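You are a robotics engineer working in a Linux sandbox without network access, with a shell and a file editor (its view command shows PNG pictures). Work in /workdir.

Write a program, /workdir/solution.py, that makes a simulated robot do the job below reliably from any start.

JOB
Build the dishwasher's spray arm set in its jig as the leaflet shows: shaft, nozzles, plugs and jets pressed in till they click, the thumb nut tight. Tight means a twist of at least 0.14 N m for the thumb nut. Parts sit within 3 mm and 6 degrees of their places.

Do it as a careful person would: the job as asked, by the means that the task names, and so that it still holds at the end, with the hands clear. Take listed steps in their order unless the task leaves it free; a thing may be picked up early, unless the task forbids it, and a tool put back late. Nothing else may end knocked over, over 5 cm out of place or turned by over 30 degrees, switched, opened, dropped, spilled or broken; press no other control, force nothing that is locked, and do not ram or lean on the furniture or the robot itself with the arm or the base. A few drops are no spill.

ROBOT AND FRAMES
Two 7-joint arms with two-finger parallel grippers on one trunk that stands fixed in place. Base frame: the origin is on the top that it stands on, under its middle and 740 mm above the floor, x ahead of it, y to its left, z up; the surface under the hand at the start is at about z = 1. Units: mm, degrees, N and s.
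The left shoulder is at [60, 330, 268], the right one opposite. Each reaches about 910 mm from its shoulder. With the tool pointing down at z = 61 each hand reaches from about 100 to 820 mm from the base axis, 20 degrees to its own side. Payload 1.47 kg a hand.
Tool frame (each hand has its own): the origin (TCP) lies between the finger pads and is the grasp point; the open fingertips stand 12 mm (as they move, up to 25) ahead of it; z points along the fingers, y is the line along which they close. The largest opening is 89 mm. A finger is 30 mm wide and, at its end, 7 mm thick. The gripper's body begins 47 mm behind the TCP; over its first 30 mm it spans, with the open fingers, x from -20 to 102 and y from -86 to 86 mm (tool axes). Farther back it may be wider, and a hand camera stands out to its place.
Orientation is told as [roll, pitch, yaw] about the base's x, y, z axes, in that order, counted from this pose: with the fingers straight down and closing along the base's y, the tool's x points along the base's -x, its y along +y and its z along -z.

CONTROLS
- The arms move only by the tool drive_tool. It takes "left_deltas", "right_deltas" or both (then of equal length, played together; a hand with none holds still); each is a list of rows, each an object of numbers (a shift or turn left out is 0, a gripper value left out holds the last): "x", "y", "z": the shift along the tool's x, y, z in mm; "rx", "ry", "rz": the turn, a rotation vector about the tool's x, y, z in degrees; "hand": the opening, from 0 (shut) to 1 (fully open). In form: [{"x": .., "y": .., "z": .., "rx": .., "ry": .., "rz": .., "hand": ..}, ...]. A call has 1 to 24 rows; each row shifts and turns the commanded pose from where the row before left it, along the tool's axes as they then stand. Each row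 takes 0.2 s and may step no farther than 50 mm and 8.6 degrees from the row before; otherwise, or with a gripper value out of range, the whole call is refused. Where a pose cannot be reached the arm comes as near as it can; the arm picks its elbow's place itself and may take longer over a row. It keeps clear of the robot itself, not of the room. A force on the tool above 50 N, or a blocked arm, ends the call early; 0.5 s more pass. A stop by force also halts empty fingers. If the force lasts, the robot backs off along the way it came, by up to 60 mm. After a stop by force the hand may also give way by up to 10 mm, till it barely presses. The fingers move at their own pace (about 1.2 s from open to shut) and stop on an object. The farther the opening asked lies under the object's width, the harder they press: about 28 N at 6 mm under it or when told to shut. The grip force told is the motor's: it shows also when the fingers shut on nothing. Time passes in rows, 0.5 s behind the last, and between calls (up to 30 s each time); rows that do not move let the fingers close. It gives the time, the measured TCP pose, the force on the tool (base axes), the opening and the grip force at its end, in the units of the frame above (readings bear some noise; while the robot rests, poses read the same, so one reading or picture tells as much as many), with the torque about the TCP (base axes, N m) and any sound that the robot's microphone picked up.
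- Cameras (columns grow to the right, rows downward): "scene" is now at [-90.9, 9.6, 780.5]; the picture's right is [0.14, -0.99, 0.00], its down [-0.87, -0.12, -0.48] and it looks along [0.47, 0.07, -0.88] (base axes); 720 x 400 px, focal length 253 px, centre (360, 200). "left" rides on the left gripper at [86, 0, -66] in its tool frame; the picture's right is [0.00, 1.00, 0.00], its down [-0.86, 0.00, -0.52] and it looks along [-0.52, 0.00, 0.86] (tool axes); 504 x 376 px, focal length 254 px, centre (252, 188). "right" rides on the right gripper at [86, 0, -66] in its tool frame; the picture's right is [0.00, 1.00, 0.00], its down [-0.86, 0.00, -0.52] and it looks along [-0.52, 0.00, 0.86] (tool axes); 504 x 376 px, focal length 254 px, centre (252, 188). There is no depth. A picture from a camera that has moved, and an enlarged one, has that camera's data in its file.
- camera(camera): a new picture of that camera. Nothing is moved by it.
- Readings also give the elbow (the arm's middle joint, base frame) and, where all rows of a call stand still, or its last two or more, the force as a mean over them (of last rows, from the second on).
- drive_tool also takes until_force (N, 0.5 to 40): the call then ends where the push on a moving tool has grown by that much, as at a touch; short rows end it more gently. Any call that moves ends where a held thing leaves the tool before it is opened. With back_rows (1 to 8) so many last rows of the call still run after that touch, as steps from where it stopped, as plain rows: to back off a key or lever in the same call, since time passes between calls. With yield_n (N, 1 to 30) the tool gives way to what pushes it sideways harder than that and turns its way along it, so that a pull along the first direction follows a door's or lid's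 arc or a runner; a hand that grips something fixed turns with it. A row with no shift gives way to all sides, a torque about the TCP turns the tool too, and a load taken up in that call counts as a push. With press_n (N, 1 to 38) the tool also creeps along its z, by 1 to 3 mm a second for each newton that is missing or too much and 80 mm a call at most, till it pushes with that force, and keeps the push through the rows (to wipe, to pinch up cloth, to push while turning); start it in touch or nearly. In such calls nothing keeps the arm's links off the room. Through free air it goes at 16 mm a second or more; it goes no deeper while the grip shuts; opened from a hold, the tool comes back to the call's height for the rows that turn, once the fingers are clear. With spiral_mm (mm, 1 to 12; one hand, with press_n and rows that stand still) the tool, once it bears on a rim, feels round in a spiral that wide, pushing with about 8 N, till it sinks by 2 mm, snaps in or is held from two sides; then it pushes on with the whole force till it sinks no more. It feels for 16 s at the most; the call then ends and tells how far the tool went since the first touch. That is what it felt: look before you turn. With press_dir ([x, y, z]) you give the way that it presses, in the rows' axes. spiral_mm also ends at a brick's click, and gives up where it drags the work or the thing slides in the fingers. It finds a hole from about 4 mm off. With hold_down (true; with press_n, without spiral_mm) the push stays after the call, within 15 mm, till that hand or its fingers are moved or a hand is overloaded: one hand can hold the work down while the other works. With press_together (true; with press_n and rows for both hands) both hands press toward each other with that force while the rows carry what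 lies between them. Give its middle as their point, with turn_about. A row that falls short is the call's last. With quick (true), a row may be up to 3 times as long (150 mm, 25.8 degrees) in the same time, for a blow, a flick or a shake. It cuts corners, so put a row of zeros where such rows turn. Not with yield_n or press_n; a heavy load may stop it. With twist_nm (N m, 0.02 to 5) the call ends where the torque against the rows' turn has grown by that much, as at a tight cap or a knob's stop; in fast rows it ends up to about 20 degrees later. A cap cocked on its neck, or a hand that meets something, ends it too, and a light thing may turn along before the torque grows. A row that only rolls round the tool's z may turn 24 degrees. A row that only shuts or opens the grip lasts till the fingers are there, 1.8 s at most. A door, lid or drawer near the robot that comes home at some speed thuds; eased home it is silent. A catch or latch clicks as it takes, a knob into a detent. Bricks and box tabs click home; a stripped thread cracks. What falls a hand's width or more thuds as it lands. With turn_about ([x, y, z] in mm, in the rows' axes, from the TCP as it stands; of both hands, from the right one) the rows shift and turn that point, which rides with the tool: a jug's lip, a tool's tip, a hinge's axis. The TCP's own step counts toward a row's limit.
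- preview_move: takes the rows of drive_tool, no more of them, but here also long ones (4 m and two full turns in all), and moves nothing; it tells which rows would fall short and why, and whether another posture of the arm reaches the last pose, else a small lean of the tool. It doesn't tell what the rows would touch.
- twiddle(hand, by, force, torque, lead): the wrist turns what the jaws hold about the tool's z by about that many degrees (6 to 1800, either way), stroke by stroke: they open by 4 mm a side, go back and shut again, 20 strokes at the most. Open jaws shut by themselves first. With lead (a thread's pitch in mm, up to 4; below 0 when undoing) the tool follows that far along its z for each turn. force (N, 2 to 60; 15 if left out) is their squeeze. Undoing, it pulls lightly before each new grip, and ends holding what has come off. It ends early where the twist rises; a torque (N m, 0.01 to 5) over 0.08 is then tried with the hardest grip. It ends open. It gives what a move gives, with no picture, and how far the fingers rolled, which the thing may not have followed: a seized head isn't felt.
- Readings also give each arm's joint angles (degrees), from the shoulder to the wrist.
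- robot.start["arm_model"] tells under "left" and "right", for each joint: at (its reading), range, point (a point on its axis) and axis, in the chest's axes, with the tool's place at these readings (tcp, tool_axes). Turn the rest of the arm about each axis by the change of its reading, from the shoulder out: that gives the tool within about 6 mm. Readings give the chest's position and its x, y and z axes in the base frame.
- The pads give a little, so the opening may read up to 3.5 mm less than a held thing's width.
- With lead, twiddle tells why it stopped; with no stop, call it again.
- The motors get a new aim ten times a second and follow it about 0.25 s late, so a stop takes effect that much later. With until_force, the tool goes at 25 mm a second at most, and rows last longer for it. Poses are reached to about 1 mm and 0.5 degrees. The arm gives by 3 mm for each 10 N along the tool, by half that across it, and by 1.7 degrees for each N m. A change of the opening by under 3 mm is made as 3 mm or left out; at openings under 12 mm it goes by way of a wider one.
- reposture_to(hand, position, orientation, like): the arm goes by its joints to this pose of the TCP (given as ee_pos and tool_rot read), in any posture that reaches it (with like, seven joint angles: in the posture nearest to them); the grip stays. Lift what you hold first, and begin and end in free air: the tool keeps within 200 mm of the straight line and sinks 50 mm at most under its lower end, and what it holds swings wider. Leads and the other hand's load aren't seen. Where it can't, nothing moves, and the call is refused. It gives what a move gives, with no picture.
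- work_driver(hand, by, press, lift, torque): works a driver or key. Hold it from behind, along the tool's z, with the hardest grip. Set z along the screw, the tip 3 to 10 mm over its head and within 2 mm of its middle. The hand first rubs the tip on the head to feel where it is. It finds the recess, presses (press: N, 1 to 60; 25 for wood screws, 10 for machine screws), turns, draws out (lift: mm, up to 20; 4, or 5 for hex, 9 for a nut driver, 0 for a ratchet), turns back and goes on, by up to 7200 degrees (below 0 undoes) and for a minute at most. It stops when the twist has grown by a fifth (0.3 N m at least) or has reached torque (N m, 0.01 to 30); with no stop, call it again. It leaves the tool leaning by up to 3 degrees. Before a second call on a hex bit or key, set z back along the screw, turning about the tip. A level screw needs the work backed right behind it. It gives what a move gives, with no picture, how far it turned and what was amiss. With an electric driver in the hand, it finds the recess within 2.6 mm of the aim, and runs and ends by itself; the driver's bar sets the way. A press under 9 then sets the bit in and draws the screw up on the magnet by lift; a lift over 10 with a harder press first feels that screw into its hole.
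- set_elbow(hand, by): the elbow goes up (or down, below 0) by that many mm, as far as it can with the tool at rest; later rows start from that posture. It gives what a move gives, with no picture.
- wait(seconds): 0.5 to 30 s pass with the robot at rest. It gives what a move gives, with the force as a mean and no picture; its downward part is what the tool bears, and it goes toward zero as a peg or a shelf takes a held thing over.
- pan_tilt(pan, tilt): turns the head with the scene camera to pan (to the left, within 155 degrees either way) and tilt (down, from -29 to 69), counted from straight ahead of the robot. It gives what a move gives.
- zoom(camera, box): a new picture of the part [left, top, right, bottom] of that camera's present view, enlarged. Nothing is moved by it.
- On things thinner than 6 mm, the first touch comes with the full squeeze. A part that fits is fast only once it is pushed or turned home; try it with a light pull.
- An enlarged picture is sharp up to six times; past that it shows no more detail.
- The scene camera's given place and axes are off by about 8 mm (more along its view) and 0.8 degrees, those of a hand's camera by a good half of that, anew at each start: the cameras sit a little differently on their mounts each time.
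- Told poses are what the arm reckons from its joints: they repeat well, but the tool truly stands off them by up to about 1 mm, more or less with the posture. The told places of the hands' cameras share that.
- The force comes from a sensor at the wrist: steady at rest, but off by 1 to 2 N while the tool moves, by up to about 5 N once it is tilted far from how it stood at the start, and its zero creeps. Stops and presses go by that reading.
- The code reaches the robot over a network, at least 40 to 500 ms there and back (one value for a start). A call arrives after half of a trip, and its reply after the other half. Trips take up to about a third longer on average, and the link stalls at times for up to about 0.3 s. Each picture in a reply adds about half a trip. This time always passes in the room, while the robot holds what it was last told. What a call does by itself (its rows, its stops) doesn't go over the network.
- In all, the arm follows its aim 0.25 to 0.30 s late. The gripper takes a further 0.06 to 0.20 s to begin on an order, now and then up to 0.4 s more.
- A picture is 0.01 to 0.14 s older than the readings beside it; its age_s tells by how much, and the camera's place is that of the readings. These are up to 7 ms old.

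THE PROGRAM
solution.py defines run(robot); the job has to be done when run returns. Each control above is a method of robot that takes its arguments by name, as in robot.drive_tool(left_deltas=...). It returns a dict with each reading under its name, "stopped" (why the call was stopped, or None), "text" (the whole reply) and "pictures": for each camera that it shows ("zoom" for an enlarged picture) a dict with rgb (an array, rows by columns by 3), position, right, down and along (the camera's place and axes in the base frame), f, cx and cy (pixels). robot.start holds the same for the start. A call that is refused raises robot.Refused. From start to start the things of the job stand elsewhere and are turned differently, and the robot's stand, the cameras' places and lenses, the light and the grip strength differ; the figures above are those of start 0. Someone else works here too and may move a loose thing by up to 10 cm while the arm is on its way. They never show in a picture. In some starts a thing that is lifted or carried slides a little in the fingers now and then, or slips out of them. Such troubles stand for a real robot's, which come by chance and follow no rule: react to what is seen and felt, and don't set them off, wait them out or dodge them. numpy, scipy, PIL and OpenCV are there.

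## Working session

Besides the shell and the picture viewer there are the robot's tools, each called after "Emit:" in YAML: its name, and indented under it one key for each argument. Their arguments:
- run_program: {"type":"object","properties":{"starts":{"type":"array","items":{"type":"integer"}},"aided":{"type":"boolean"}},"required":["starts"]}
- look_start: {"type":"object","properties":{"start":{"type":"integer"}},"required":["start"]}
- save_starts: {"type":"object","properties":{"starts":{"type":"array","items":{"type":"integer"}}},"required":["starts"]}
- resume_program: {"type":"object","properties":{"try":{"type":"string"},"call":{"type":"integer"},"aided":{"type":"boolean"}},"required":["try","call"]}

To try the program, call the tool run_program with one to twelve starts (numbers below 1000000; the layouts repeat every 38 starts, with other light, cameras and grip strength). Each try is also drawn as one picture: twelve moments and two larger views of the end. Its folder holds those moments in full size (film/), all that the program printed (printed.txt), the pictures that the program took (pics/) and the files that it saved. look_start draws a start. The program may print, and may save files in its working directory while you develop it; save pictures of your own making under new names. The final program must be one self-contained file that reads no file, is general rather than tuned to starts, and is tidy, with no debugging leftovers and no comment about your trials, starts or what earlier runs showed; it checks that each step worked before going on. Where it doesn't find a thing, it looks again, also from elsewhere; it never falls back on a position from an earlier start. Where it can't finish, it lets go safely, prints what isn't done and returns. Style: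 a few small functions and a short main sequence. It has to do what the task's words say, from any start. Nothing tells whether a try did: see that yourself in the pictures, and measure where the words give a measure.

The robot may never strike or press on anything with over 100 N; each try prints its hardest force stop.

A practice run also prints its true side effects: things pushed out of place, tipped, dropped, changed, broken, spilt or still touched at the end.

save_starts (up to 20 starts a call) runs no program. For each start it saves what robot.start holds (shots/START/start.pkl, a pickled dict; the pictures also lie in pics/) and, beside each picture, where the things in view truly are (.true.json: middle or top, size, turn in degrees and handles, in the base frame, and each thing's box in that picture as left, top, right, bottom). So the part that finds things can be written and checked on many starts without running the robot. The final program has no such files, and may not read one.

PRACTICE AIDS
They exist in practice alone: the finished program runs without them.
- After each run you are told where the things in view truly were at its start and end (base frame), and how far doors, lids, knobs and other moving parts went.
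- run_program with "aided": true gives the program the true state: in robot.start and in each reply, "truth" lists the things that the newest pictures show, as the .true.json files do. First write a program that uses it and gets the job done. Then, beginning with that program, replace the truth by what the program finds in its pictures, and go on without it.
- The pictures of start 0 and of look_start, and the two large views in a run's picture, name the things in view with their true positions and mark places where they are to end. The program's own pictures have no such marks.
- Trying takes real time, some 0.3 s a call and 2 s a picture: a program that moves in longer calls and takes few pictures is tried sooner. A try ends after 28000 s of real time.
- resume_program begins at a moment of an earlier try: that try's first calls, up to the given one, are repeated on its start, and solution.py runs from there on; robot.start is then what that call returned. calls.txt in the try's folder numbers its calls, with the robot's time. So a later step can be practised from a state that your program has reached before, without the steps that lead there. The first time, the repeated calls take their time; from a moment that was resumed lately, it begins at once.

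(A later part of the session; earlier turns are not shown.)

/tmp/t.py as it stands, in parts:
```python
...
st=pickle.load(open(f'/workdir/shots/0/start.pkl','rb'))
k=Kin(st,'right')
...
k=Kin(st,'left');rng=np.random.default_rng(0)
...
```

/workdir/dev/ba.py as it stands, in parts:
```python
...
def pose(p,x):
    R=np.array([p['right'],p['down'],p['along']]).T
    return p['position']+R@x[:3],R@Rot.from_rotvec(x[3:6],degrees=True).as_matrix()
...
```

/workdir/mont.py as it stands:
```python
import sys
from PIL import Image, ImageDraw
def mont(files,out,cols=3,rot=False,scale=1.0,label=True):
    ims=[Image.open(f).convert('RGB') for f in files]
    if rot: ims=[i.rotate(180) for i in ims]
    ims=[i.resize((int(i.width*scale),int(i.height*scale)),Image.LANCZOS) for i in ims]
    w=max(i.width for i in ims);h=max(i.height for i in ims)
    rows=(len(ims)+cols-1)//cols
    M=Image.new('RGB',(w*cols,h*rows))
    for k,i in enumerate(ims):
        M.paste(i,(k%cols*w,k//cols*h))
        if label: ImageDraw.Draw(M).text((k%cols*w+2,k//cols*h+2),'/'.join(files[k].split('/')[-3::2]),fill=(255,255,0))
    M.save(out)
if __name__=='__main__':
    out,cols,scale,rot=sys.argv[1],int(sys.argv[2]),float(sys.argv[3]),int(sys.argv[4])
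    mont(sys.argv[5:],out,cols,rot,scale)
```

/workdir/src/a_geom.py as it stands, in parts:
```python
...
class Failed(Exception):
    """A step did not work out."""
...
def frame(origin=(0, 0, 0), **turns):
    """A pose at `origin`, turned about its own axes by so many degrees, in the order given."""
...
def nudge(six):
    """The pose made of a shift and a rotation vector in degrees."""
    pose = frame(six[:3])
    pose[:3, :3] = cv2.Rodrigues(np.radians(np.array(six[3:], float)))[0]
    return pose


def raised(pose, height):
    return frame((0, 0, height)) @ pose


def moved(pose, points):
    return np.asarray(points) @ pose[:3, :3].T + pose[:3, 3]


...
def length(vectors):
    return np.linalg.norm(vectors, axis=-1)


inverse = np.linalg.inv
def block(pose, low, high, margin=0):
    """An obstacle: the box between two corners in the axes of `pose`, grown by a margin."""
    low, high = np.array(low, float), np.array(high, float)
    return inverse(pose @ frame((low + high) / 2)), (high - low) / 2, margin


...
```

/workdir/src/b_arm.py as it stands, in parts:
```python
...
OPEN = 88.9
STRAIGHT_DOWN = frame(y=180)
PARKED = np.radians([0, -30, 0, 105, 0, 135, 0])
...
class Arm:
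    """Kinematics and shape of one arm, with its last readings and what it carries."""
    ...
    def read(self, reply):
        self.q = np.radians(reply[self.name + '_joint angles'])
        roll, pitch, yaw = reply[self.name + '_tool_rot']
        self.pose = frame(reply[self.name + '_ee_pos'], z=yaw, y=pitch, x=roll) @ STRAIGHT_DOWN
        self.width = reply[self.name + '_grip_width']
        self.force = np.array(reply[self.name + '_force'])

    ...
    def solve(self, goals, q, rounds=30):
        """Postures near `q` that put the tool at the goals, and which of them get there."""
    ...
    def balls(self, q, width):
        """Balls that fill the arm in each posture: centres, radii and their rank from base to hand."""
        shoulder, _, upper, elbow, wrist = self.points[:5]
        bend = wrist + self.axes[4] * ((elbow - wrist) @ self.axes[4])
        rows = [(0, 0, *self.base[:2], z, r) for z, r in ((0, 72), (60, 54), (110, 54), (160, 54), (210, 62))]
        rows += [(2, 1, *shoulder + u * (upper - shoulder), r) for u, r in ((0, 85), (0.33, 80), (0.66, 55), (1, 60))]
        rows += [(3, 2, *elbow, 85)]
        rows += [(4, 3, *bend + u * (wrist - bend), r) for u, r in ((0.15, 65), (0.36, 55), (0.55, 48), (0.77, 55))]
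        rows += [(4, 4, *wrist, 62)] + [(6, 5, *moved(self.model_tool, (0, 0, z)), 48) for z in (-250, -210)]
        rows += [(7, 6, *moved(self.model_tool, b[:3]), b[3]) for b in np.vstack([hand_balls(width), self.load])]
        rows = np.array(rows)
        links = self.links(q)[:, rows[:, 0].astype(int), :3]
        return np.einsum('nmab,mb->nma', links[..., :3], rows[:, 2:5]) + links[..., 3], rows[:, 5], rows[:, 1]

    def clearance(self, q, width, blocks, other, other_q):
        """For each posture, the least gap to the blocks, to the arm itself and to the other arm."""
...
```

View /tmp/m.png

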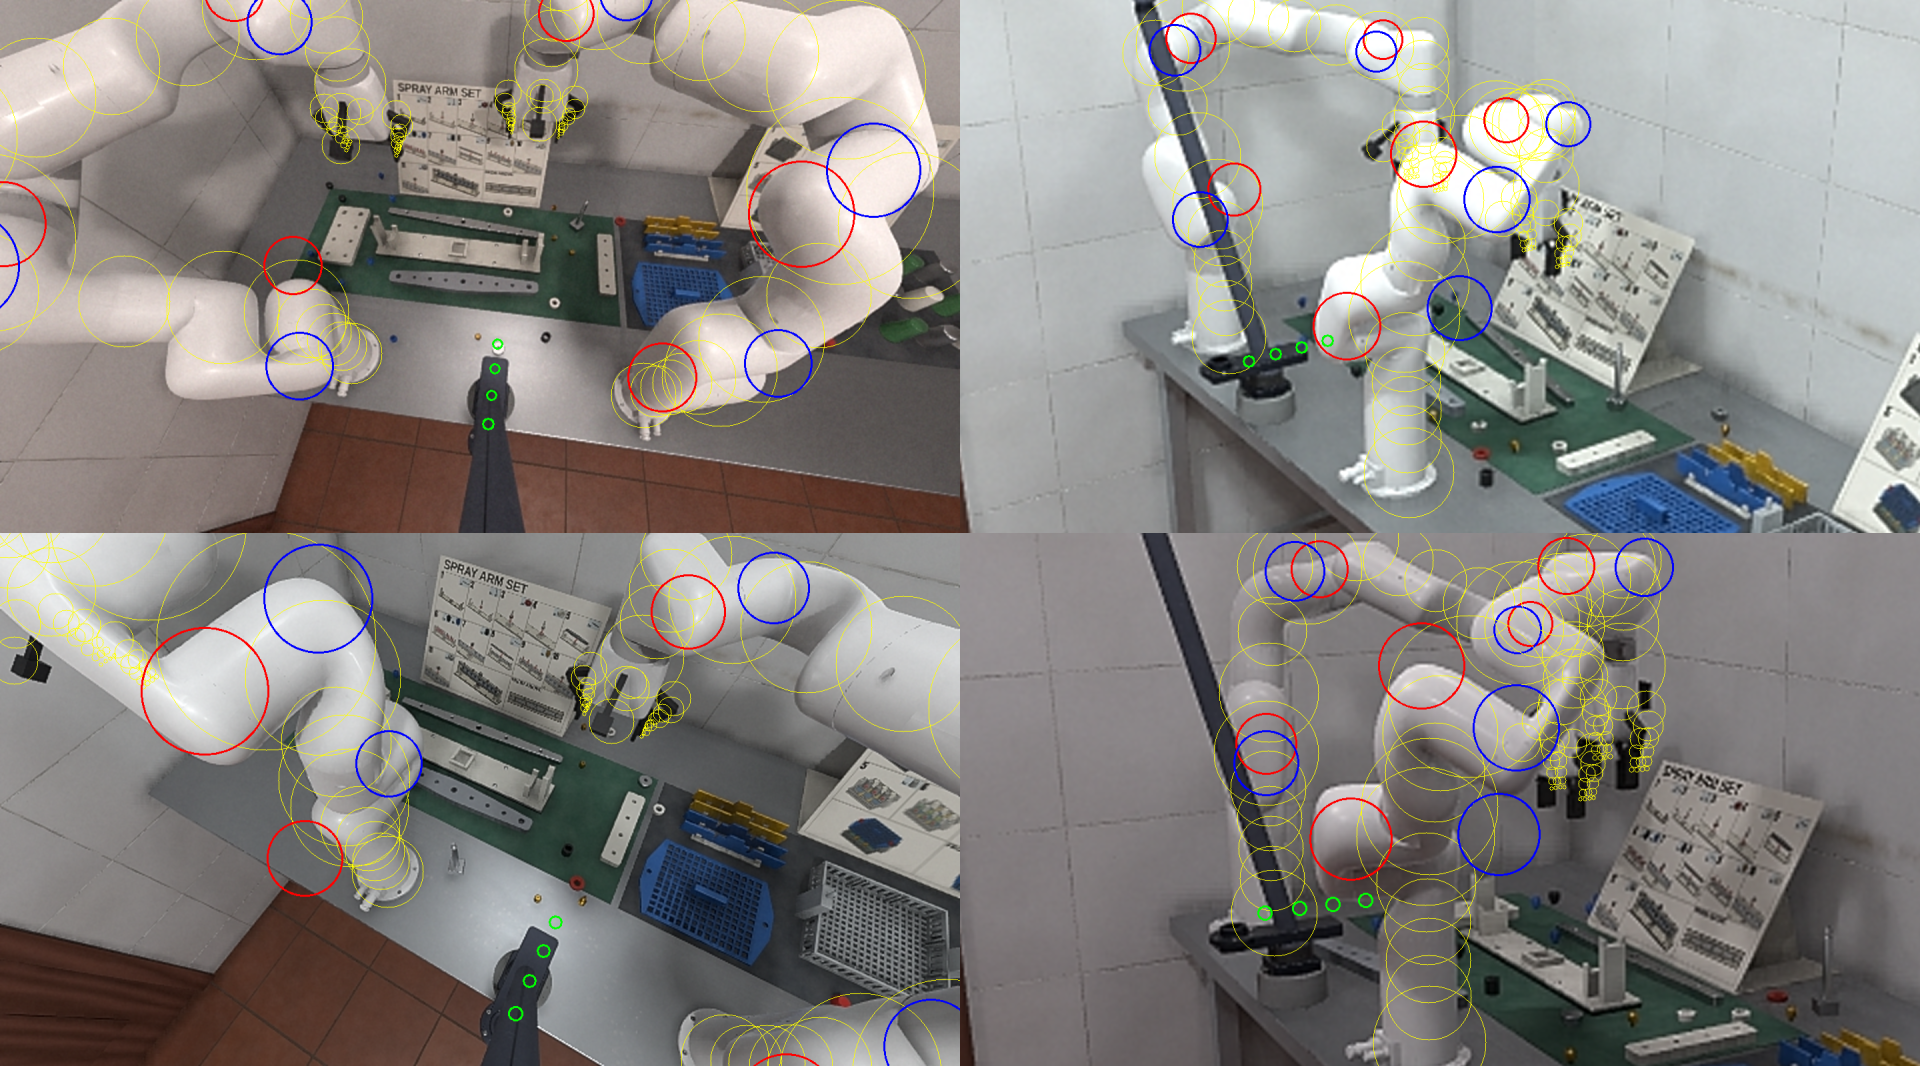

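```bash
cd /workdir && python - <<'E'
s=open('src/b_arm.py').read()
a=s.index("        rows = [(0, 0, *self.base")
b=s.index("        rows += [(7, 6,")
s=s[:a]+'''        inward = self.axes * np.sign(self.axes[0, 2])
        rows = [(0, 0, *self.base[:2], z, r) for z, r in ((0, 70), (60, 52), (110, 52), (160, 52), (210, 58))]
        rows += [(2, 1, *shoulder + u * (upper - shoulder) + side * inward[1], r) for u, side, r in
                 ((0, 0, 62), (0, 90, 52), (0.33, 90, 55), (0.38, 0, 60), (0.66, 0, 52), (0.9, 0, 58))]
        rows += [(3, 2, *elbow + side * inward[3], 55) for side in (-60, 0, 55)]
        rows += [(4, 3, *bend + u * (wrist - bend) + side * inward[3], r) for u, side, r in
                 ((0.1, -60, 52), (0.15, 0, 55), (0.36, 0, 50), (0.55, 0, 46), (0.77, 0, 52))]
        rows += [(5, 4, *wrist + side * inward[5], r) for side, r in ((0, 50), (-50, 42))]
        rows += [(6, 5, *moved(self.model_tool, (0, 0, z)), 48) for z in (-250, -210)]
'''+s[b:]
open('src/b_arm.py','w').write(s)
E
cat > src/c_motion.py <<'E'
# ---------------------------------------------------------------- moving

@dataclass
class Option:
    """One way to do a step: the tool poses it passes in turn, and what they need."""
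    poses: list
    cost: float = 0
    arm: Arm = None
    q: np.ndarray = None


class Mover:
    """Plans and makes the moves of both arms among the obstacles that `blocks()` lists."""

    def __init__(self, robot, blocks):
        self.robot, self.blocks = robot, blocks
        self.arms = [Arm(name, robot.start) for name in ('left', 'right')]
        self.random = np.random.default_rng(0)

    def other(self, arm):
        return self.arms[arm is self.arms[0]]

    def call(self, control, **arguments):
        reply = getattr(self.robot, control)(**arguments)
        for arm in self.arms:
            arm.read(reply)
        return reply

    def rank(self, options, width, arms=None, blocks=None, other_q=PARKED):
        """The options that an arm can follow without touching anything, each with its posture, best first."""
        blocks, ranked = blocks or self.blocks(), []
        for arm in arms or self.arms:
            seeds = [arm.seeds(option.poses[0]) for option in options]
            index = np.repeat(np.arange(len(options)), len(seeds[0]))
            q, first, gap, strain = np.vstack(seeds), None, np.full(len(index), np.inf), np.zeros(len(index))
            for goals in np.array([option.poses for option in options]).transpose(1, 0, 2, 3):
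                if not len(index):
                    break
                before = q
                q, good = arm.solve(goals[index], q, 30 if first is None else 8)
                if first is None:
                    first = q
                else:
                    good &= np.abs(q - before).max(1) < 0.9
                gap[good] = np.minimum(gap[good], arm.clearance(q[good], width, blocks, self.other(arm), other_q))
                spare = np.minimum(q - arm.low, arm.high - q).min(1)
                strain = np.maximum(strain, 4 * np.maximum(0, 0.35 - spare) + 4 * np.maximum(0, 0.3 - np.abs(q[:, 5])))
                good &= gap > 0
                index, q, first, gap, strain = index[good], q[good], first[good], gap[good], strain[good]
            for i, q, gap, strain in zip(index, first, gap, strain):
                odd = 0.6 * abs(q[2]) + 0.4 * abs(q[4])
                cost = options[i].cost + 0.4 * np.abs(q - arm.q).max() + odd + strain + 0.25 * max(0, 10 - gap)
                ranked.append(Option(options[i].poses, cost, arm, q))
        return sorted(ranked, key=lambda option: option.cost)

    def route(self, arm, goal):
        """Postures by which the arm gets to the goal posture, or None."""
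        other = self.other(arm)
        blocks = self.blocks() + [block(np.eye(4), (-2000, -2000, -100), (2000, 2000, 25))]

        def gaps(q):
            return arm.clearance(q, arm.width, blocks, other, other.q)

        def free(a, b):
            steps = int(np.abs(b - a).max() / 0.04) + 3
            gap = gaps(np.linspace(a, b, steps))
            from_end = np.minimum(gap[0] + np.arange(steps), gap[-1] + np.arange(steps)[::-1])
            return np.all(gap >= np.minimum(15, from_end - 3))

        def lifted(q):
            tool = arm.tool(q[None])[0]
            for height in (240, 190, 150):
                up, good = arm.solve(raised(tool, max(0, height - tool[2, 3])), q[None], 10)
                if good[0] and gaps(up)[0] > 10 and free(q, up[0]):
                    return up[0]
            return q

        if free(arm.q, goal):
            return [goal]
        a, b = lifted(arm.q), lifted(goal)
        spread = self.random.normal(size=(240, 7)) * np.linspace(0.1, 0.9, 240)[:, None]
        vias = (a + b) / 2 + self.random.random((240, 1)) * (PARKED - (a + b) / 2) + spread
        vias = np.clip(vias, arm.low + 0.1, arm.high - 0.1)
        vias = sorted(vias[gaps(vias) > 25], key=lambda via: length(via - a) + length(via - b))
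        for way in [[a], [b], [a, b]] + [[a, via, b] for via in vias]:
            way = [arm.q, *way, goal]
            if all(free(p, q) for p, q in zip(way, way[1:])):
                for i in range(len(way) - 2, 0, -1):
                    if free(way[i - 1], way[i + 1]):
                        del way[i]
                return way[1:]
        return None

    def swing(self, arm, q):
        """One straight move in the joints, split where the tool would stray far from a straight line."""
        path = arm.tool(np.linspace(arm.q, q, 9))
        places = path[:, :3, 3]
        sag = min(places[0, 2], places[-1, 2]) - places[:, 2].min()
        if sag > 35 or length(places - np.linspace(places[0], places[-1], 9)).max() > 160:
            self.swing(arm, (arm.q + q) / 2)
            self.swing(arm, q)
        elif np.abs(q - arm.q).max() > 0.003:
            angles = Rotation.from_matrix((path[-1] @ STRAIGHT_DOWN)[:3, :3]).as_euler('xyz', degrees=True)
            try:
                reply = self.call('reposture_to', hand=arm.name, position=places[-1].tolist(),
                                  orientation=angles.tolist(), like=np.degrees(q).tolist())
            except self.robot.Refused as refusal:
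                raise Failed(f'a move was refused: {refusal}') from None
            if reply['stopped']:
                raise Failed(f'a move was stopped: {reply["stopped"]}')

    def travel(self, arm, q):
        way = self.route(arm, q)
        if way is None:
            raise Failed(f'the {arm.name} arm has no free way')
        for posture in way:
            self.swing(arm, posture)

    def park(self, arm):
        if np.abs(arm.q - PARKED).max() > 0.1:
            self.travel(arm, PARKED)

    def begin(self, ranked, alone=True):
        """Takes an arm to the first pose of the best option that it can get to."""
        reason = 'no arm reaches there'
        for option in ranked[:2] + ranked[2::4][:6]:
            try:
                if alone:
                    self.park(self.other(option.arm))
                self.travel(option.arm, option.q)
                return option
            except Failed as failure:
                reason = failure
        raise Failed(reason)

    def drive(self, arm, goal, step=40, width=None, **feel):
        """A straight move of the tool, in rows of `step` mm."""
        turn = Rotation.from_matrix(arm.pose[:3, :3].T @ goal[:3, :3]).as_rotvec(degrees=True)
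        shift = goal[:3, 3] - arm.pose[:3, 3]
        count = min(24, int(max(length(shift) / step, length(turn) / 8)) + 1)
        rows = []
        for i in range(count):
            local = shift / count @ (arm.pose @ nudge((0, 0, 0, *turn * i / count)))[:3, :3]
            rows.append(dict(zip(('x', 'y', 'z', 'rx', 'ry', 'rz'), map(float, (*local, *turn / count)))))
        if width is not None:
            rows[0]['hand'] = float(width / OPEN)
        return self.call('drive_tool', **{arm.name + '_deltas': rows}, **feel)

    def grip(self, arm, width):
        self.call('drive_tool', **{arm.name + '_deltas': [{'hand': float(width / OPEN)}]})


E
cat > dev/survey0.py <<'E'
import pickle,time
np.set_printoptions(suppress=True,precision=1,linewidth=200)
MOUNT=np.array([[0,-.8564,-.5163,86.4],[1,0,0,0],[0,-.5163,.8564,-66.4],[0,0,0,1]])
def views(point,dist,slants,yaws=range(0,360,30),ycost=0):
    return [Option([frame(point,z=y,y=s-31,x=180)@frame(-moved(MOUNT,(0,0,dist)))],0.7*i+ycost*abs(np.sin(np.radians(y)))) for i,s in enumerate(slants) for y in yaws]
def run(robot):
    t0=time.time();W={'jig':None};I=np.eye(4);pics=[]
    def blocks():
        b=[block(I,(-2000,-2000,-100),(2000,2000,-8)),block(I,(-110,-50,0),(70,50,105)),block(frame(y=-7),(-35,-25,0),(25,25,800),10)]
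        J=W['jig']
        if J is None:
            return b+[block(I,(-2000,W['wall'],0),(2000,2000,2000)),block(I,(720,-2000,0),(2000,2000,2000)),block(I,(150,-2000,0),(2000,2000,140)),block(I,(580,-2000,0),(2000,2000,270))]
        return b+[block(J,(-2000,570,0),(2000,2000,2000)),block(J,(370,-2000,0),(2000,2000,2000)),block(I,(150,-2000,0),(2000,2000,140)),block(J,(220,-2000,0),(2000,2000,270))]
    m=Mover(robot,blocks);L,R=m.arms
    c,r,_=L.balls(L.q[None],L.width);W['wall']=max(500,(c[0,:,1]+r).max()+10)
    oc=m.call
    def call(n,**k):
        t=time.time();q0=[a.q for a in m.arms];r=oc(n,**k)
        if n=='reposture_to':
            i=k['hand']=='right';print(r['time_s'],round(time.time()-t,1),k['hand'],np.array(k['position']),'dq',np.degrees(np.abs(m.arms[i].q-q0[i]).max()).round(),'err',np.degrees(m.arms[i].q)-k['like'],r['stopped'])
        return r
    m.call=call
    def pic(a,tag,box=None):
        t=time.time()
        r=robot.camera(camera=a.name) if box is None else robot.zoom(camera=a.name,box=box)
        p=dict(list(r['pictures'].values())[0],cam=a.name,tag=tag,truth=r.get('truth'),tool=a.pose,width=a.width,q=[x.q for x in m.arms]);pics.append(p);print('pic',round(time.time()-t,1));return p
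    def look(P,d,sl,tag,arms=None):
        try: o=m.begin(m.rank(views(P,d,sl,ycost=1.5),OPEN,arms))
        except Failed as e: print('FAIL',tag,P,e);return
        return pic(o.arm,tag)
    y0=np.clip((L.pose[1,3]+R.pose[1,3])/2,-70,330)
    p=look((370,y0,0),470,(0,15,30),'over',[R])
    u,v=np.meshgrid(np.arange(600),np.arange(200))
    P=np.stack([570-2*v,y0+600-2*u,np.full(u.shape,14)],-1)-p['position'];d=P@p['along']
    top=cv2.remap(p['rgb'],((P@p['right'])/d*p['f']+p['cx']-.5).astype('f4'),((P@p['down'])/d*p['f']+p['cy']-.5).astype('f4'),cv2.INTER_LINEAR)[...,0].astype('f4')
    t=np.zeros((50,232),'f4');t[6:-6,6:-6]=1
    _,sc,_,(u,v)=cv2.minMaxLoc(cv2.matchTemplate(top,t,cv2.TM_CCOEFF_NORMED))
    J=W['jig']=frame((570-2*(v+24.5),y0+600-2*(u+115.5),0));print('JIG',J[:3,3],sc)
    for x,y in ((-170,-290),(100,-290),(100,0),(-170,0),(-170,320),(100,320)):
        look(moved(J,(x,y,0)),350,(0,15,30,45),'survey',[R] if y<0 else [L] if y>0 else None)
    pickle.dump(dict(pics=pics,jig=J),open('pics.pkl','wb'));print('real',time.time()-t0,t0%10000)
E
cat src/a_geom.py src/b_arm.py src/c_motion.py dev/survey0.py > solution.py
cat > dev/fake.py <<'E'
import pickle,sys,numpy as np
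sys.path.insert(0,'/workdir')
import solution as S
class Fake:
    class Refused(Exception): pass
    def __init__(s,n): s.start=pickle.load(open(f'/workdir/shots/{n}/start.pkl','rb'));s.st=dict(s.start,stopped=None)
    def reposture_to(s,hand,position,orientation,like):
        s.st.update({hand+'_ee_pos':position,hand+'_tool_rot':orientation,hand+'_joint angles':like});return s.st
    def camera(s,camera): return dict(pictures={camera:s.start['pictures']['left']})
import os;os.chdir('/tmp');S.run(Fake(int(sys.argv[1])))
E
python dev/fake.py 0
```

```text
0.0 0.0 left [212.  330.1 459.7] dq 144.0 err [0. 0. 0. 0. 0. 0. 0.] None
0.0 0.0 right [312.4 126.5 366.2] dq 42.0 err [0. 0. 0. 0. 0. 0. 0.] None
pic 0.0
JIG [363.  143.5   0. ] 0.7602817416191101
0.0 0.0 right [ 232.3 -146.5  248.6] dq 65.0 err [0. 0. 0. 0. 0. 0. 0.] None
pic 0.0
0.0 0.0 right [ 502.3 -146.5  248.6] dq 59.0 err [0. 0. 0. 0. 0. 0. 0.] None
pic 0.0
0.0 0.0 right [ 212.3 -329.9  459.7] dq 147.0 err [0. 0. 0. 0. 0. 0. 0.] None
0.0 0.0 left [423.7 143.5 248.6] dq 101.0 err [0. 0. 0. 0. 0. 0. 0.] None
pic 0.0
0.0 0.0 left [153.7 143.5 248.6] dq 71.0 err [0. 0. 0. 0. 0. 0. 0.] None
pic 0.0
0.0 0.0 left [232.3 463.5 248.6] dq 152.0 err [0. 0. 0. 0. 0. 0. 0.] None
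pic 0.0
0.0 0.0 left [502.3 463.5 248.6] dq 74.0 err [0. 0. 0. 0. 0. 0. 0.] None
pic 0.0
real 2.1295535564422607 3100.8247907161713
```

Emit:
run_program:
  starts: [1,2,16]
  aided: true

```text
start 1: the program ran to its end; ended at 32 s after 18 calls; force stops 0; side effects: none; picture: runs/013_start1/film.png
truly, at the start (base frame, mm): seal ring middle [412.0, -45.0, 6.0], turned -88.0 degrees; bearing bush middle [593.0, -80.0, 5.0], turned 72.0 degrees; bearing bush middle [494.0, -72.0, 7.0], turned -78.0 degrees; spacer sleeve middle [556.0, -227.0, 12.0], turned -26.0 degrees; wash arm middle [215.0, 260.0, 12.0], turned -71.0 degrees; rinse arm middle [455.0, 209.0, 10.0], turned -92.0 degrees; arm shaft middle [106.0, -102.0, 62.0], turned 121.0 degrees; flush plug middle [511.0, 486.0, 13.0], turned 68.0 degrees; flush plug middle [542.0, 591.0, 13.0], turned -157.0 degrees; wash nozzle middle [425.0, 476.0, 13.0], turned -172.0 degrees; wash nozzle middle [441.0, 676.0, 11.0], turned 137.0 degrees; wash nozzle middle [503.0, 427.0, 13.0], turned -2.0 degrees; rinse jet middle [494.0, -200.0, 11.0], turned 77.0 degrees; rinse jet middle [315.0, -94.0, 13.0], turned -39.0 degrees; rinse jet middle [579.0, -166.0, 11.0], turned -23.0 degrees; rinse jet middle [226.0, -55.0, 13.0], turned 68.0 degrees
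truly, at the end (base frame, mm): seal ring middle [412.0, -45.0, 6.0], turned -88.0 degrees; bearing bush middle [593.0, -80.0, 5.0], turned 72.0 degrees; bearing bush middle [494.0, -72.0, 7.0], turned -78.0 degrees; spacer sleeve middle [556.0, -227.0, 12.0], turned -26.0 degrees; wash arm middle [215.0, 260.0, 12.0], turned -71.0 degrees; rinse arm middle [455.0, 209.0, 10.0], turned -92.0 degrees; arm shaft middle [106.0, -102.0, 62.0], turned 121.0 degrees; flush plug middle [511.0, 486.0, 13.0], turned 68.0 degrees; flush plug middle [542.0, 591.0, 13.0], turned -157.0 degrees; wash nozzle middle [425.0, 476.0, 13.0], turned -172.0 degrees; wash nozzle middle [441.0, 676.0, 11.0], turned 137.0 degrees; wash nozzle middle [503.0, 427.0, 13.0], turned -2.0 degrees; wash nozzle middle [249.0, 532.0, 13.0], turned -75.0 degrees; rinse jet middle [494.0, -200.0, 11.0], turned 77.0 degrees; rinse jet middle [315.0, -94.0, 13.0], turned -39.0 degrees; rinse jet middle [226.0, -55.0, 13.0], turned 68.0 degrees
3.7 2.6 left [212.  329.8 459.8] dq 143.0 err [-0.6 -0.1  0.2  0.1  0.2  0.  -0.2] None
5.6 1.3 right [389.6 227.9 368.6] dq 58.0 err [-2.6  0.4  3.9 -0.5 -1.9 -0.1  0.8] None
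pic 1.1
JIG [375.  232.9   0. ] 0.8110243678092957
8.1 2.1 right [244.3 -57.1 248.6] dq 70.0 err [ 0.3 -0.3 -0.4  0.3  0.1 -0.2 -0. ] None
pic 0.8
10.5 1.7 right [514.3 -57.1 248.6] dq 67.0 err [-0.3  0.1  0.4 -0.1  0.  -0.  -0. ] None
pic 0.8
14.8 2.9 right [ 212.3 -330.   459.8] dq 154.0 err [-0.4  0.   0.1  0.   0.2  0.  -0.1] None
17.6 2.4 left [435.7 232.8 248.6] dq 105.0 err [-0.5  0.   0.5 -0.1  0.6  0.3 -0.5] None
pic 0.7
21.0 2.5 left [212.  329.8 459.8] dq 105.0 err [ 1.5  0.  -0.9  0.  -0.1 -0.1  0.7] None
24.1 3.2 right [244.3 232.8 248.6] dq 121.0 err [-1.3 -0.1  2.1  0.2 -1.1 -0.4  0.3] None
pic 0.9
27.8 2.7 right [ 212.3 -330.   459.8] dq 122.0 err [ 0.9  0.1 -0.7  0.   0.   0.   0.5] None
30.2 2.3 left [165.7 552.9 248.6] dq 80.0 err [-0.4 -0.1  0.2  0.2  0.2  0.  -0.2] None
pic 0.7
32.0 1.3 left [435.7 552.8 248.6] dq 37.0 err [ 1.6 -0.  -1.4 -0.  -1.5 -0.   1.3] None
pic 0.8
real 32.735413551330566 3134.5243635177612

start 2: the program ran to its end; ended at 31 s after 17 calls; force stops 0; side effects: none; picture: runs/013_start2/film.png
truly, at the start (base frame, mm): seal ring middle [218.0, -20.0, 6.0], turned -76.0 degrees; bearing bush middle [622.0, 51.0, 5.0], turned -67.0 degrees; bearing bush middle [462.0, -116.0, 7.0], turned -53.0 degrees; spacer sleeve middle [272.0, 24.0, 14.0], turned 100.0 degrees; wash arm middle [284.0, 303.0, 12.0], turned -90.0 degrees; rinse arm middle [471.0, 343.0, 10.0], turned 92.0 degrees; arm shaft middle [133.0, 209.0, 62.0], turned 111.0 degrees; flush plug middle [297.0, 619.0, 13.0], turned 63.0 degrees; flush plug middle [134.0, 568.0, 11.0], turned -113.0 degrees; wash nozzle middle [134.0, 492.0, 11.0], turned -142.0 degrees; wash nozzle middle [195.0, 557.0, 11.0], turned 61.0 degrees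; wash nozzle middle [225.0, 431.0, 13.0], turned -48.0 degrees; wash nozzle middle [348.0, 794.0, 8.0], turned 173.0 degrees; wash nozzle middle [265.0, 582.0, 13.0], turned 113.0 degrees; wash nozzle middle [534.0, 634.0, 13.0], turned -134.0 degrees; rinse jet middle [191.0, -44.0, 7.0], turned -100.0 degrees
truly, at the end (base frame, mm): seal ring middle [218.0, -20.0, 6.0], turned -76.0 degrees; bearing bush middle [622.0, 51.0, 5.0], turned -67.0 degrees; bearing bush middle [462.0, -116.0, 7.0], turned -53.0 degrees; spacer sleeve middle [272.0, 24.0, 14.0], turned 100.0 degrees; wash arm middle [284.0, 303.0, 12.0], turned -90.0 degrees; rinse arm middle [471.0, 343.0, 10.0], turned 92.0 degrees; arm shaft middle [133.0, 209.0, 62.0], turned 111.0 degrees; flush plug middle [297.0, 619.0, 13.0], turned 63.0 degrees; wash nozzle middle [348.0, 794.0, 8.0], turned 173.0 degrees; wash nozzle middle [265.0, 582.0, 13.0], turned 113.0 degrees; wash nozzle middle [534.0, 634.0, 13.0], turned -134.0 degrees; rinse jet middle [191.0, -44.0, 7.0], turned -100.0 degrees; rinse jet middle [149.0, 36.0, 11.0], turned -162.0 degrees; thumb nut middle [515.0, -67.0, 11.0], turned -85.0 degrees; nozzle holder middle [398.0, 676.0, 10.0], turned -109.0 degrees; leaflet middle [650.0, 360.0, 133.0], turned -90.0 degrees
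2.9 2.4 left [212.  330.1 460. ] dq 92.0 err [-0.1  0.   0.   0.   0.   0.1 -0.2] None
4.9 1.6 right [294.8 199.8 338.8] dq 49.0 err [-0.4 -0.3  0.   0.4  0.3 -0.4 -0.4] None
pic 1.0
JIG [367. 331.   0.] 0.8765153288841248
7.7 2.0 right [346.3  22.2 280.3] dq 34.0 err [-1.4 -0.1  1.5  0.2 -0.3 -0.1  0.2] None
9.3 1.3 right [236.3  41.  248.6] dq 25.0 err [-2.4  0.1  2.4 -0.1 -0.1  0.2  0. ] None
pic 1.0
12.0 1.5 right [440.7  41.  250.3] dq 28.0 err [-1.  -0.1  1.4  0.  -0.5 -0.1  0.5] None
pic 1.3
16.8 2.9 right [ 212.2 -330.   459.9] dq 142.0 err [ 0.2  0.1 -0.1 -0.1  0.   0.1  0.3] None
20.0 2.2 left [427.7 331.  248.6] dq 105.0 err [ 0.1 -0.1 -0.2  0.1 -0.1  0.  -0. ] None
pic 1.3
23.1 2.0 left [223.3 331.  250.3] dq 57.0 err [ 0.1 -0.4  0.1  0.1 -0.   0.1  0.1] None
pic 1.1
27.1 2.5 left [157.7 651.  248.6] dq 98.0 err [-1.5  0.5  1.1 -0.2  0.9  0.6 -1. ] None
pic 1.4
29.7 1.6 left [427.7 651.  248.6] dq 26.0 err [ 5.5  0.1 -5.1  0.1 -1.2 -0.6  0.8] None
pic 0.9
real 29.4350688457489 3134.358227491379

start 16: the program ran to its end; ended at 27 s after 16 calls; force stops 0; side effects: none; picture: runs/013_start16/film.png
truly, at the start (base frame, mm): seal ring middle [496.0, -332.0, 6.0], turned -34.0 degrees; bearing bush middle [589.0, -418.0, 5.0], turned 26.0 degrees; bearing bush middle [541.0, -431.0, 7.0], turned -4.0 degrees; rinse arm middle [502.0, -66.0, 10.0], turned -90.0 degrees; arm shaft middle [189.0, -475.0, 62.0], turned 111.0 degrees; flush plug middle [582.0, 224.0, 11.0], turned -94.0 degrees; wash nozzle middle [521.0, 195.0, 13.0], turned 176.0 degrees; wash nozzle middle [539.0, 271.0, 13.0], turned -73.0 degrees; wash nozzle middle [437.0, -13.0, 13.0], turned 118.0 degrees; wash nozzle middle [441.0, 173.0, 13.0],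 turned -166.0 degrees; rinse jet middle [612.0, -480.0, 11.0], turned 27.0 degrees; rinse jet middle [368.0, -330.0, 13.0], turned 175.0 degrees; rinse jet middle [434.0, -362.0, 13.0], turned -111.0 degrees; thumb nut middle [176.0, -384.0, 9.0], turned 171.0 degrees; leaflet middle [641.0, -77.0, 133.0], turned -89.0 degrees; spray arm jig middle [370.0, -70.0, 55.0], turned -90.0 degrees
truly, at the end (base frame, mm): seal ring middle [496.0, -332.0, 6.0], turned -34.0 degrees; bearing bush middle [589.0, -418.0, 5.0], turned 26.0 degrees; bearing bush middle [541.0, -431.0, 7.0], turned -4.0 degrees; wash arm middle [169.0, 31.0, 11.0], turned 78.0 degrees; rinse arm middle [502.0, -66.0, 10.0], turned -90.0 degrees; arm shaft middle [189.0, -475.0, 62.0], turned 111.0 degrees; flush plug middle [368.0, 373.0, 11.0], turned -34.0 degrees; flush plug middle [582.0, 224.0, 11.0], turned -94.0 degrees; wash nozzle middle [269.0, 119.0, 13.0], turned 48.0 degrees; wash nozzle middle [521.0, 195.0, 13.0], turned 176.0 degrees; wash nozzle middle [539.0, 271.0, 13.0], turned -73.0 degrees; wash nozzle middle [437.0, -13.0, 13.0], turned 118.0 degrees; wash nozzle middle [441.0, 173.0, 13.0], turned -166.0 degrees; thumb nut middle [176.0, -384.0, 9.0], turned 171.0 degrees; nozzle holder middle [379.0, 250.0, 10.0], turned -90.0 degrees; spray arm jig middle [370.0, -70.0, 55.0], turned -90.0 degrees
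3.9 2.7 left [212.1 329.9 460. ] dq 145.0 err [-0.2  0.   0.2 -0.1 -0.1  0.1 -0.2] None
6.0 1.5 right [409.2 -70.  368.6] dq 57.0 err [-1.1  0.2  1.6 -0.5 -0.4  0.2  0.3] None
pic 1.4
JIG [369. -69.   0.] 0.7955037951469421
8.9 1.9 right [ 233.1 -378.7  248.6] dq 69.0 err [-0.7  0.2  0.5  0.   0.2 -0.1 -0.4] None
pic 0.9
13.4 3.0 right [ 429.7 -359.   248.6] dq 150.0 err [-0.1  0.1  0.1 -0.1  0.1 -0.   0.2] None
pic 1.2
16.6 2.8 right [429.7 -69.  248.6] dq 69.0 err [-0.2  0.1  0.3 -0.2 -0.   0.1  0.1] None
pic 0.9
18.9 1.5 right [159.7 -69.  248.6] dq 30.0 err [-1.3 -0.7  1.2  0.2  1.  -0.5 -0.7] None
pic 1.2
22.1 2.5 right [ 212.5 -329.9  459.9] dq 85.0 err [-0.1 -0.1  0.1  0.  -0.1 -0.1 -0.3] None
24.2 1.5 left [225.3 251.  250.3] dq 61.0 err [ 0.5  0.4 -0.  -0.1 -0.3 -0.2  0.5] None
pic 1.2
26.8 2.1 left [429.7 251.  248.6] dq 53.0 err [-0.5  0.1  0.6 -0.2  0.6  0.3 -0.5] None
pic 0.9
real 28.994033813476562 3135.309829235077
```

```bash
cd /workdir && python mont.py /tmp/m.png 4 0.95 0 $(ls runs/013_start2/pics/*.png | grep -v 000_) $(ls runs/013_start16/pics/*.png | grep -v 000_ | head -5)
```

```text
(no output)
```

View /tmp/m.png

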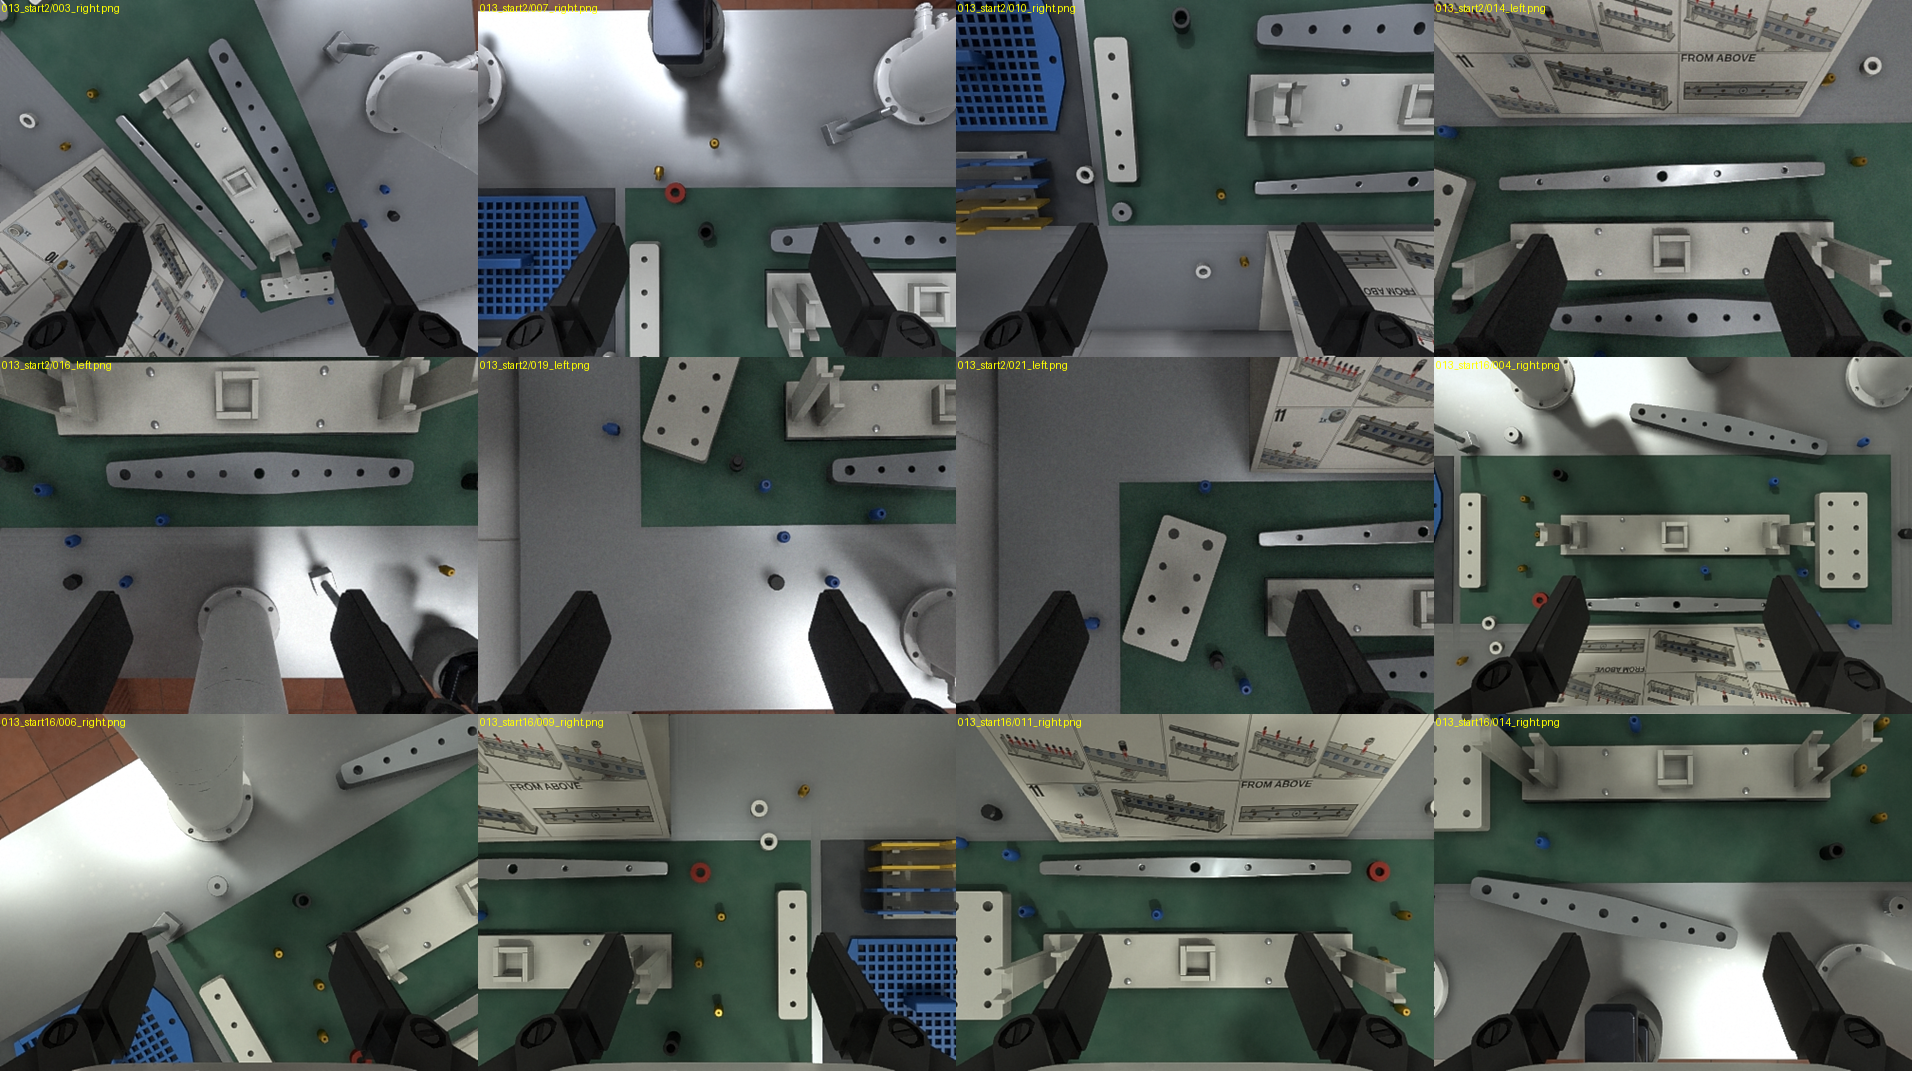

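```bash
cd /workdir && cat > /tmp/t2.py <<'E'
import pickle,time,sys
exec(open('src/a_geom.py').read()+open('src/b_arm.py').read())
np.set_printoptions(suppress=True,precision=1,linewidth=200)
A=[]
for s in range(38):
    d=pickle.load(open(f'shots/{s}/start.pkl','rb'))
    for h in('left','right'):
        a=Arm(h,d);p=d['pictures'][h];C=frame(p['position']);C[:3,:3]=np.array([p['right'],p['down'],p['along']]).T
        M=inverse(a.pose)@C
        A.append([*M[:3,3],*Rotation.from_matrix(M[:3,:3]).as_euler('ZXY',degrees=True),p['f'],p['cx'],p['cy'],*p['rgb'].shape[:2]])
A=np.array(A);print(A[:8]);print(A.min(0),A.max(0),A.std(0),sep='\n');print(p.keys())
E
python /tmp/t2.py
```

```text
[[ 86.6   0.8 -67.3  89.9 -31.1  -0.  254.3 252.  188.  376.  504. ]
 [ 86.4  -0.1 -66.5  90.  -31.1  -0.  254.3 252.  188.  376.  504. ]
 [ 85.8   0.3 -66.9  90.  -31.1   0.  254.3 252.  188.  376.  504. ]
 [ 86.9  -0.2 -66.4  90.  -31.1   0.  254.3 252.  188.  376.  504. ]
 [ 87.   -0.8 -67.   89.9 -31.2  -0.2 254.3 252.  188.  376.  504. ]
 [ 86.3   0.5 -66.3  89.9 -31.1  -0.1 254.3 252.  188.  376.  504. ]
 [ 86.7   0.8 -67.6  89.9 -31.2  -0.  254.3 252.  188.  376.  504. ]
 [ 86.3  -0.4 -66.2  89.9 -31.2  -0.1 254.3 252.  188.  376.  504. ]]
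[ 85.4  -1.1 -67.7  89.8 -31.3  -0.2 254.3 252.  188.  376.  504. ]
[ 87.4   1.  -65.9  90.1 -31.    0.1 254.3 252.  188.  376.  504. ]
[0.5 0.5 0.5 0.1 0.1 0.1 0.  0.  0.  0.  0. ]
dict_keys(['position', 'right', 'down', 'along', 'f', 'cx', 'cy', 'age_s', 'rgb'])
```

```bash
cd /workdir && cat > /tmp/t2.py <<'E'
import pickle,time,sys
exec(open('src/a_geom.py').read()+open('src/b_arm.py').read())
sys.path.insert(0,'dev');import ba
np.set_printoptions(suppress=True,precision=2,linewidth=200)
ims=[]
for s in (1,2,16):
    P=pickle.load(open(f'runs/013_start{s}/pics.pkl','rb'))['pics'];d=pickle.load(open(f'shots/{s}/start.pkl','rb'))
    for h in('left','right'):
        ps=[dict(d['pictures'][h],tool=Arm(h,d).pose)]+[p for p in P if p['cam']==h]
        print(s,h,*[moved(inverse(p['tool']),p['position']).round(1) for p in ps])
        ba.ba(ps)
        ims.append(cv2.resize(ps[-1]['rgb'][215:],None,fx=1.9,fy=1.9,interpolation=cv2.INTER_CUBIC))
im=np.vstack([np.hstack(ims[i:i+2]) for i in(0,2,4)]);cv2.imwrite('/tmp/m.png',(255*(im/255)**.55)[...,::-1].astype('u1'))
E
python /tmp/t2.py
```

```text
1 left [ 85.8   0.3 -66.9] [ 87.4  -0.7 -66.6] [ 87.2  -0.6 -66.5] [ 87.1  -0.7 -67.3]
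[  -1.32   72.74 -246.7    -0.05   -0.08    0.47] 271 [0.22 0.74 2.53]
1 right [ 86.9  -0.2 -66.4] [ 85.9   0.  -66.6] [ 86.9  -0.1 -66.1] [ 86.6  -0.3 -65.7] [ 86.2  -0.1 -65.4]
[-1.08 -2.49  4.23  0.18 -0.3  -0.09] 194 [0.17 0.43 1.97]
2 left [ 87.   -0.8 -67. ] [ 86.5   0.7 -66.9] [ 86.7   0.5 -66.8] [ 87.3   0.8 -66.9] [ 85.6   0.8 -67.8]
[ 4.56  1.14  5.79  0.27 -0.24  0.48] 199 [0.24 0.86 2.86]
2 right [ 86.3   0.5 -66.3] [ 86.    0.3 -66.6] [ 86.    0.5 -66.5] [ 86.1   0.3 -66.2]
[-1.37  2.88 -3.71  0.12 -0.09  0.25] 277 [0.2  0.62 2.8 ]
16 left [ 86.5  -0.6 -67.1] [ 86.6   0.8 -67.7] [ 86.4   0.6 -66.9]
[  32.41   83.78 -237.3     0.14    0.05    0.8 ] 65 [0.17 0.64 1.64]
16 right [ 86.2   0.3 -66.4] [ 85.6   0.3 -66.3] [ 86.3   0.5 -66.5] [ 86.6  -0.4 -66.3] [ 86.8   0.2 -65.9] [ 86.9  -0.7 -65.8]
[-1.49  2.19 -6.2   0.16 -0.22  0.34] 398 [0.2  0.57 2.27]
```

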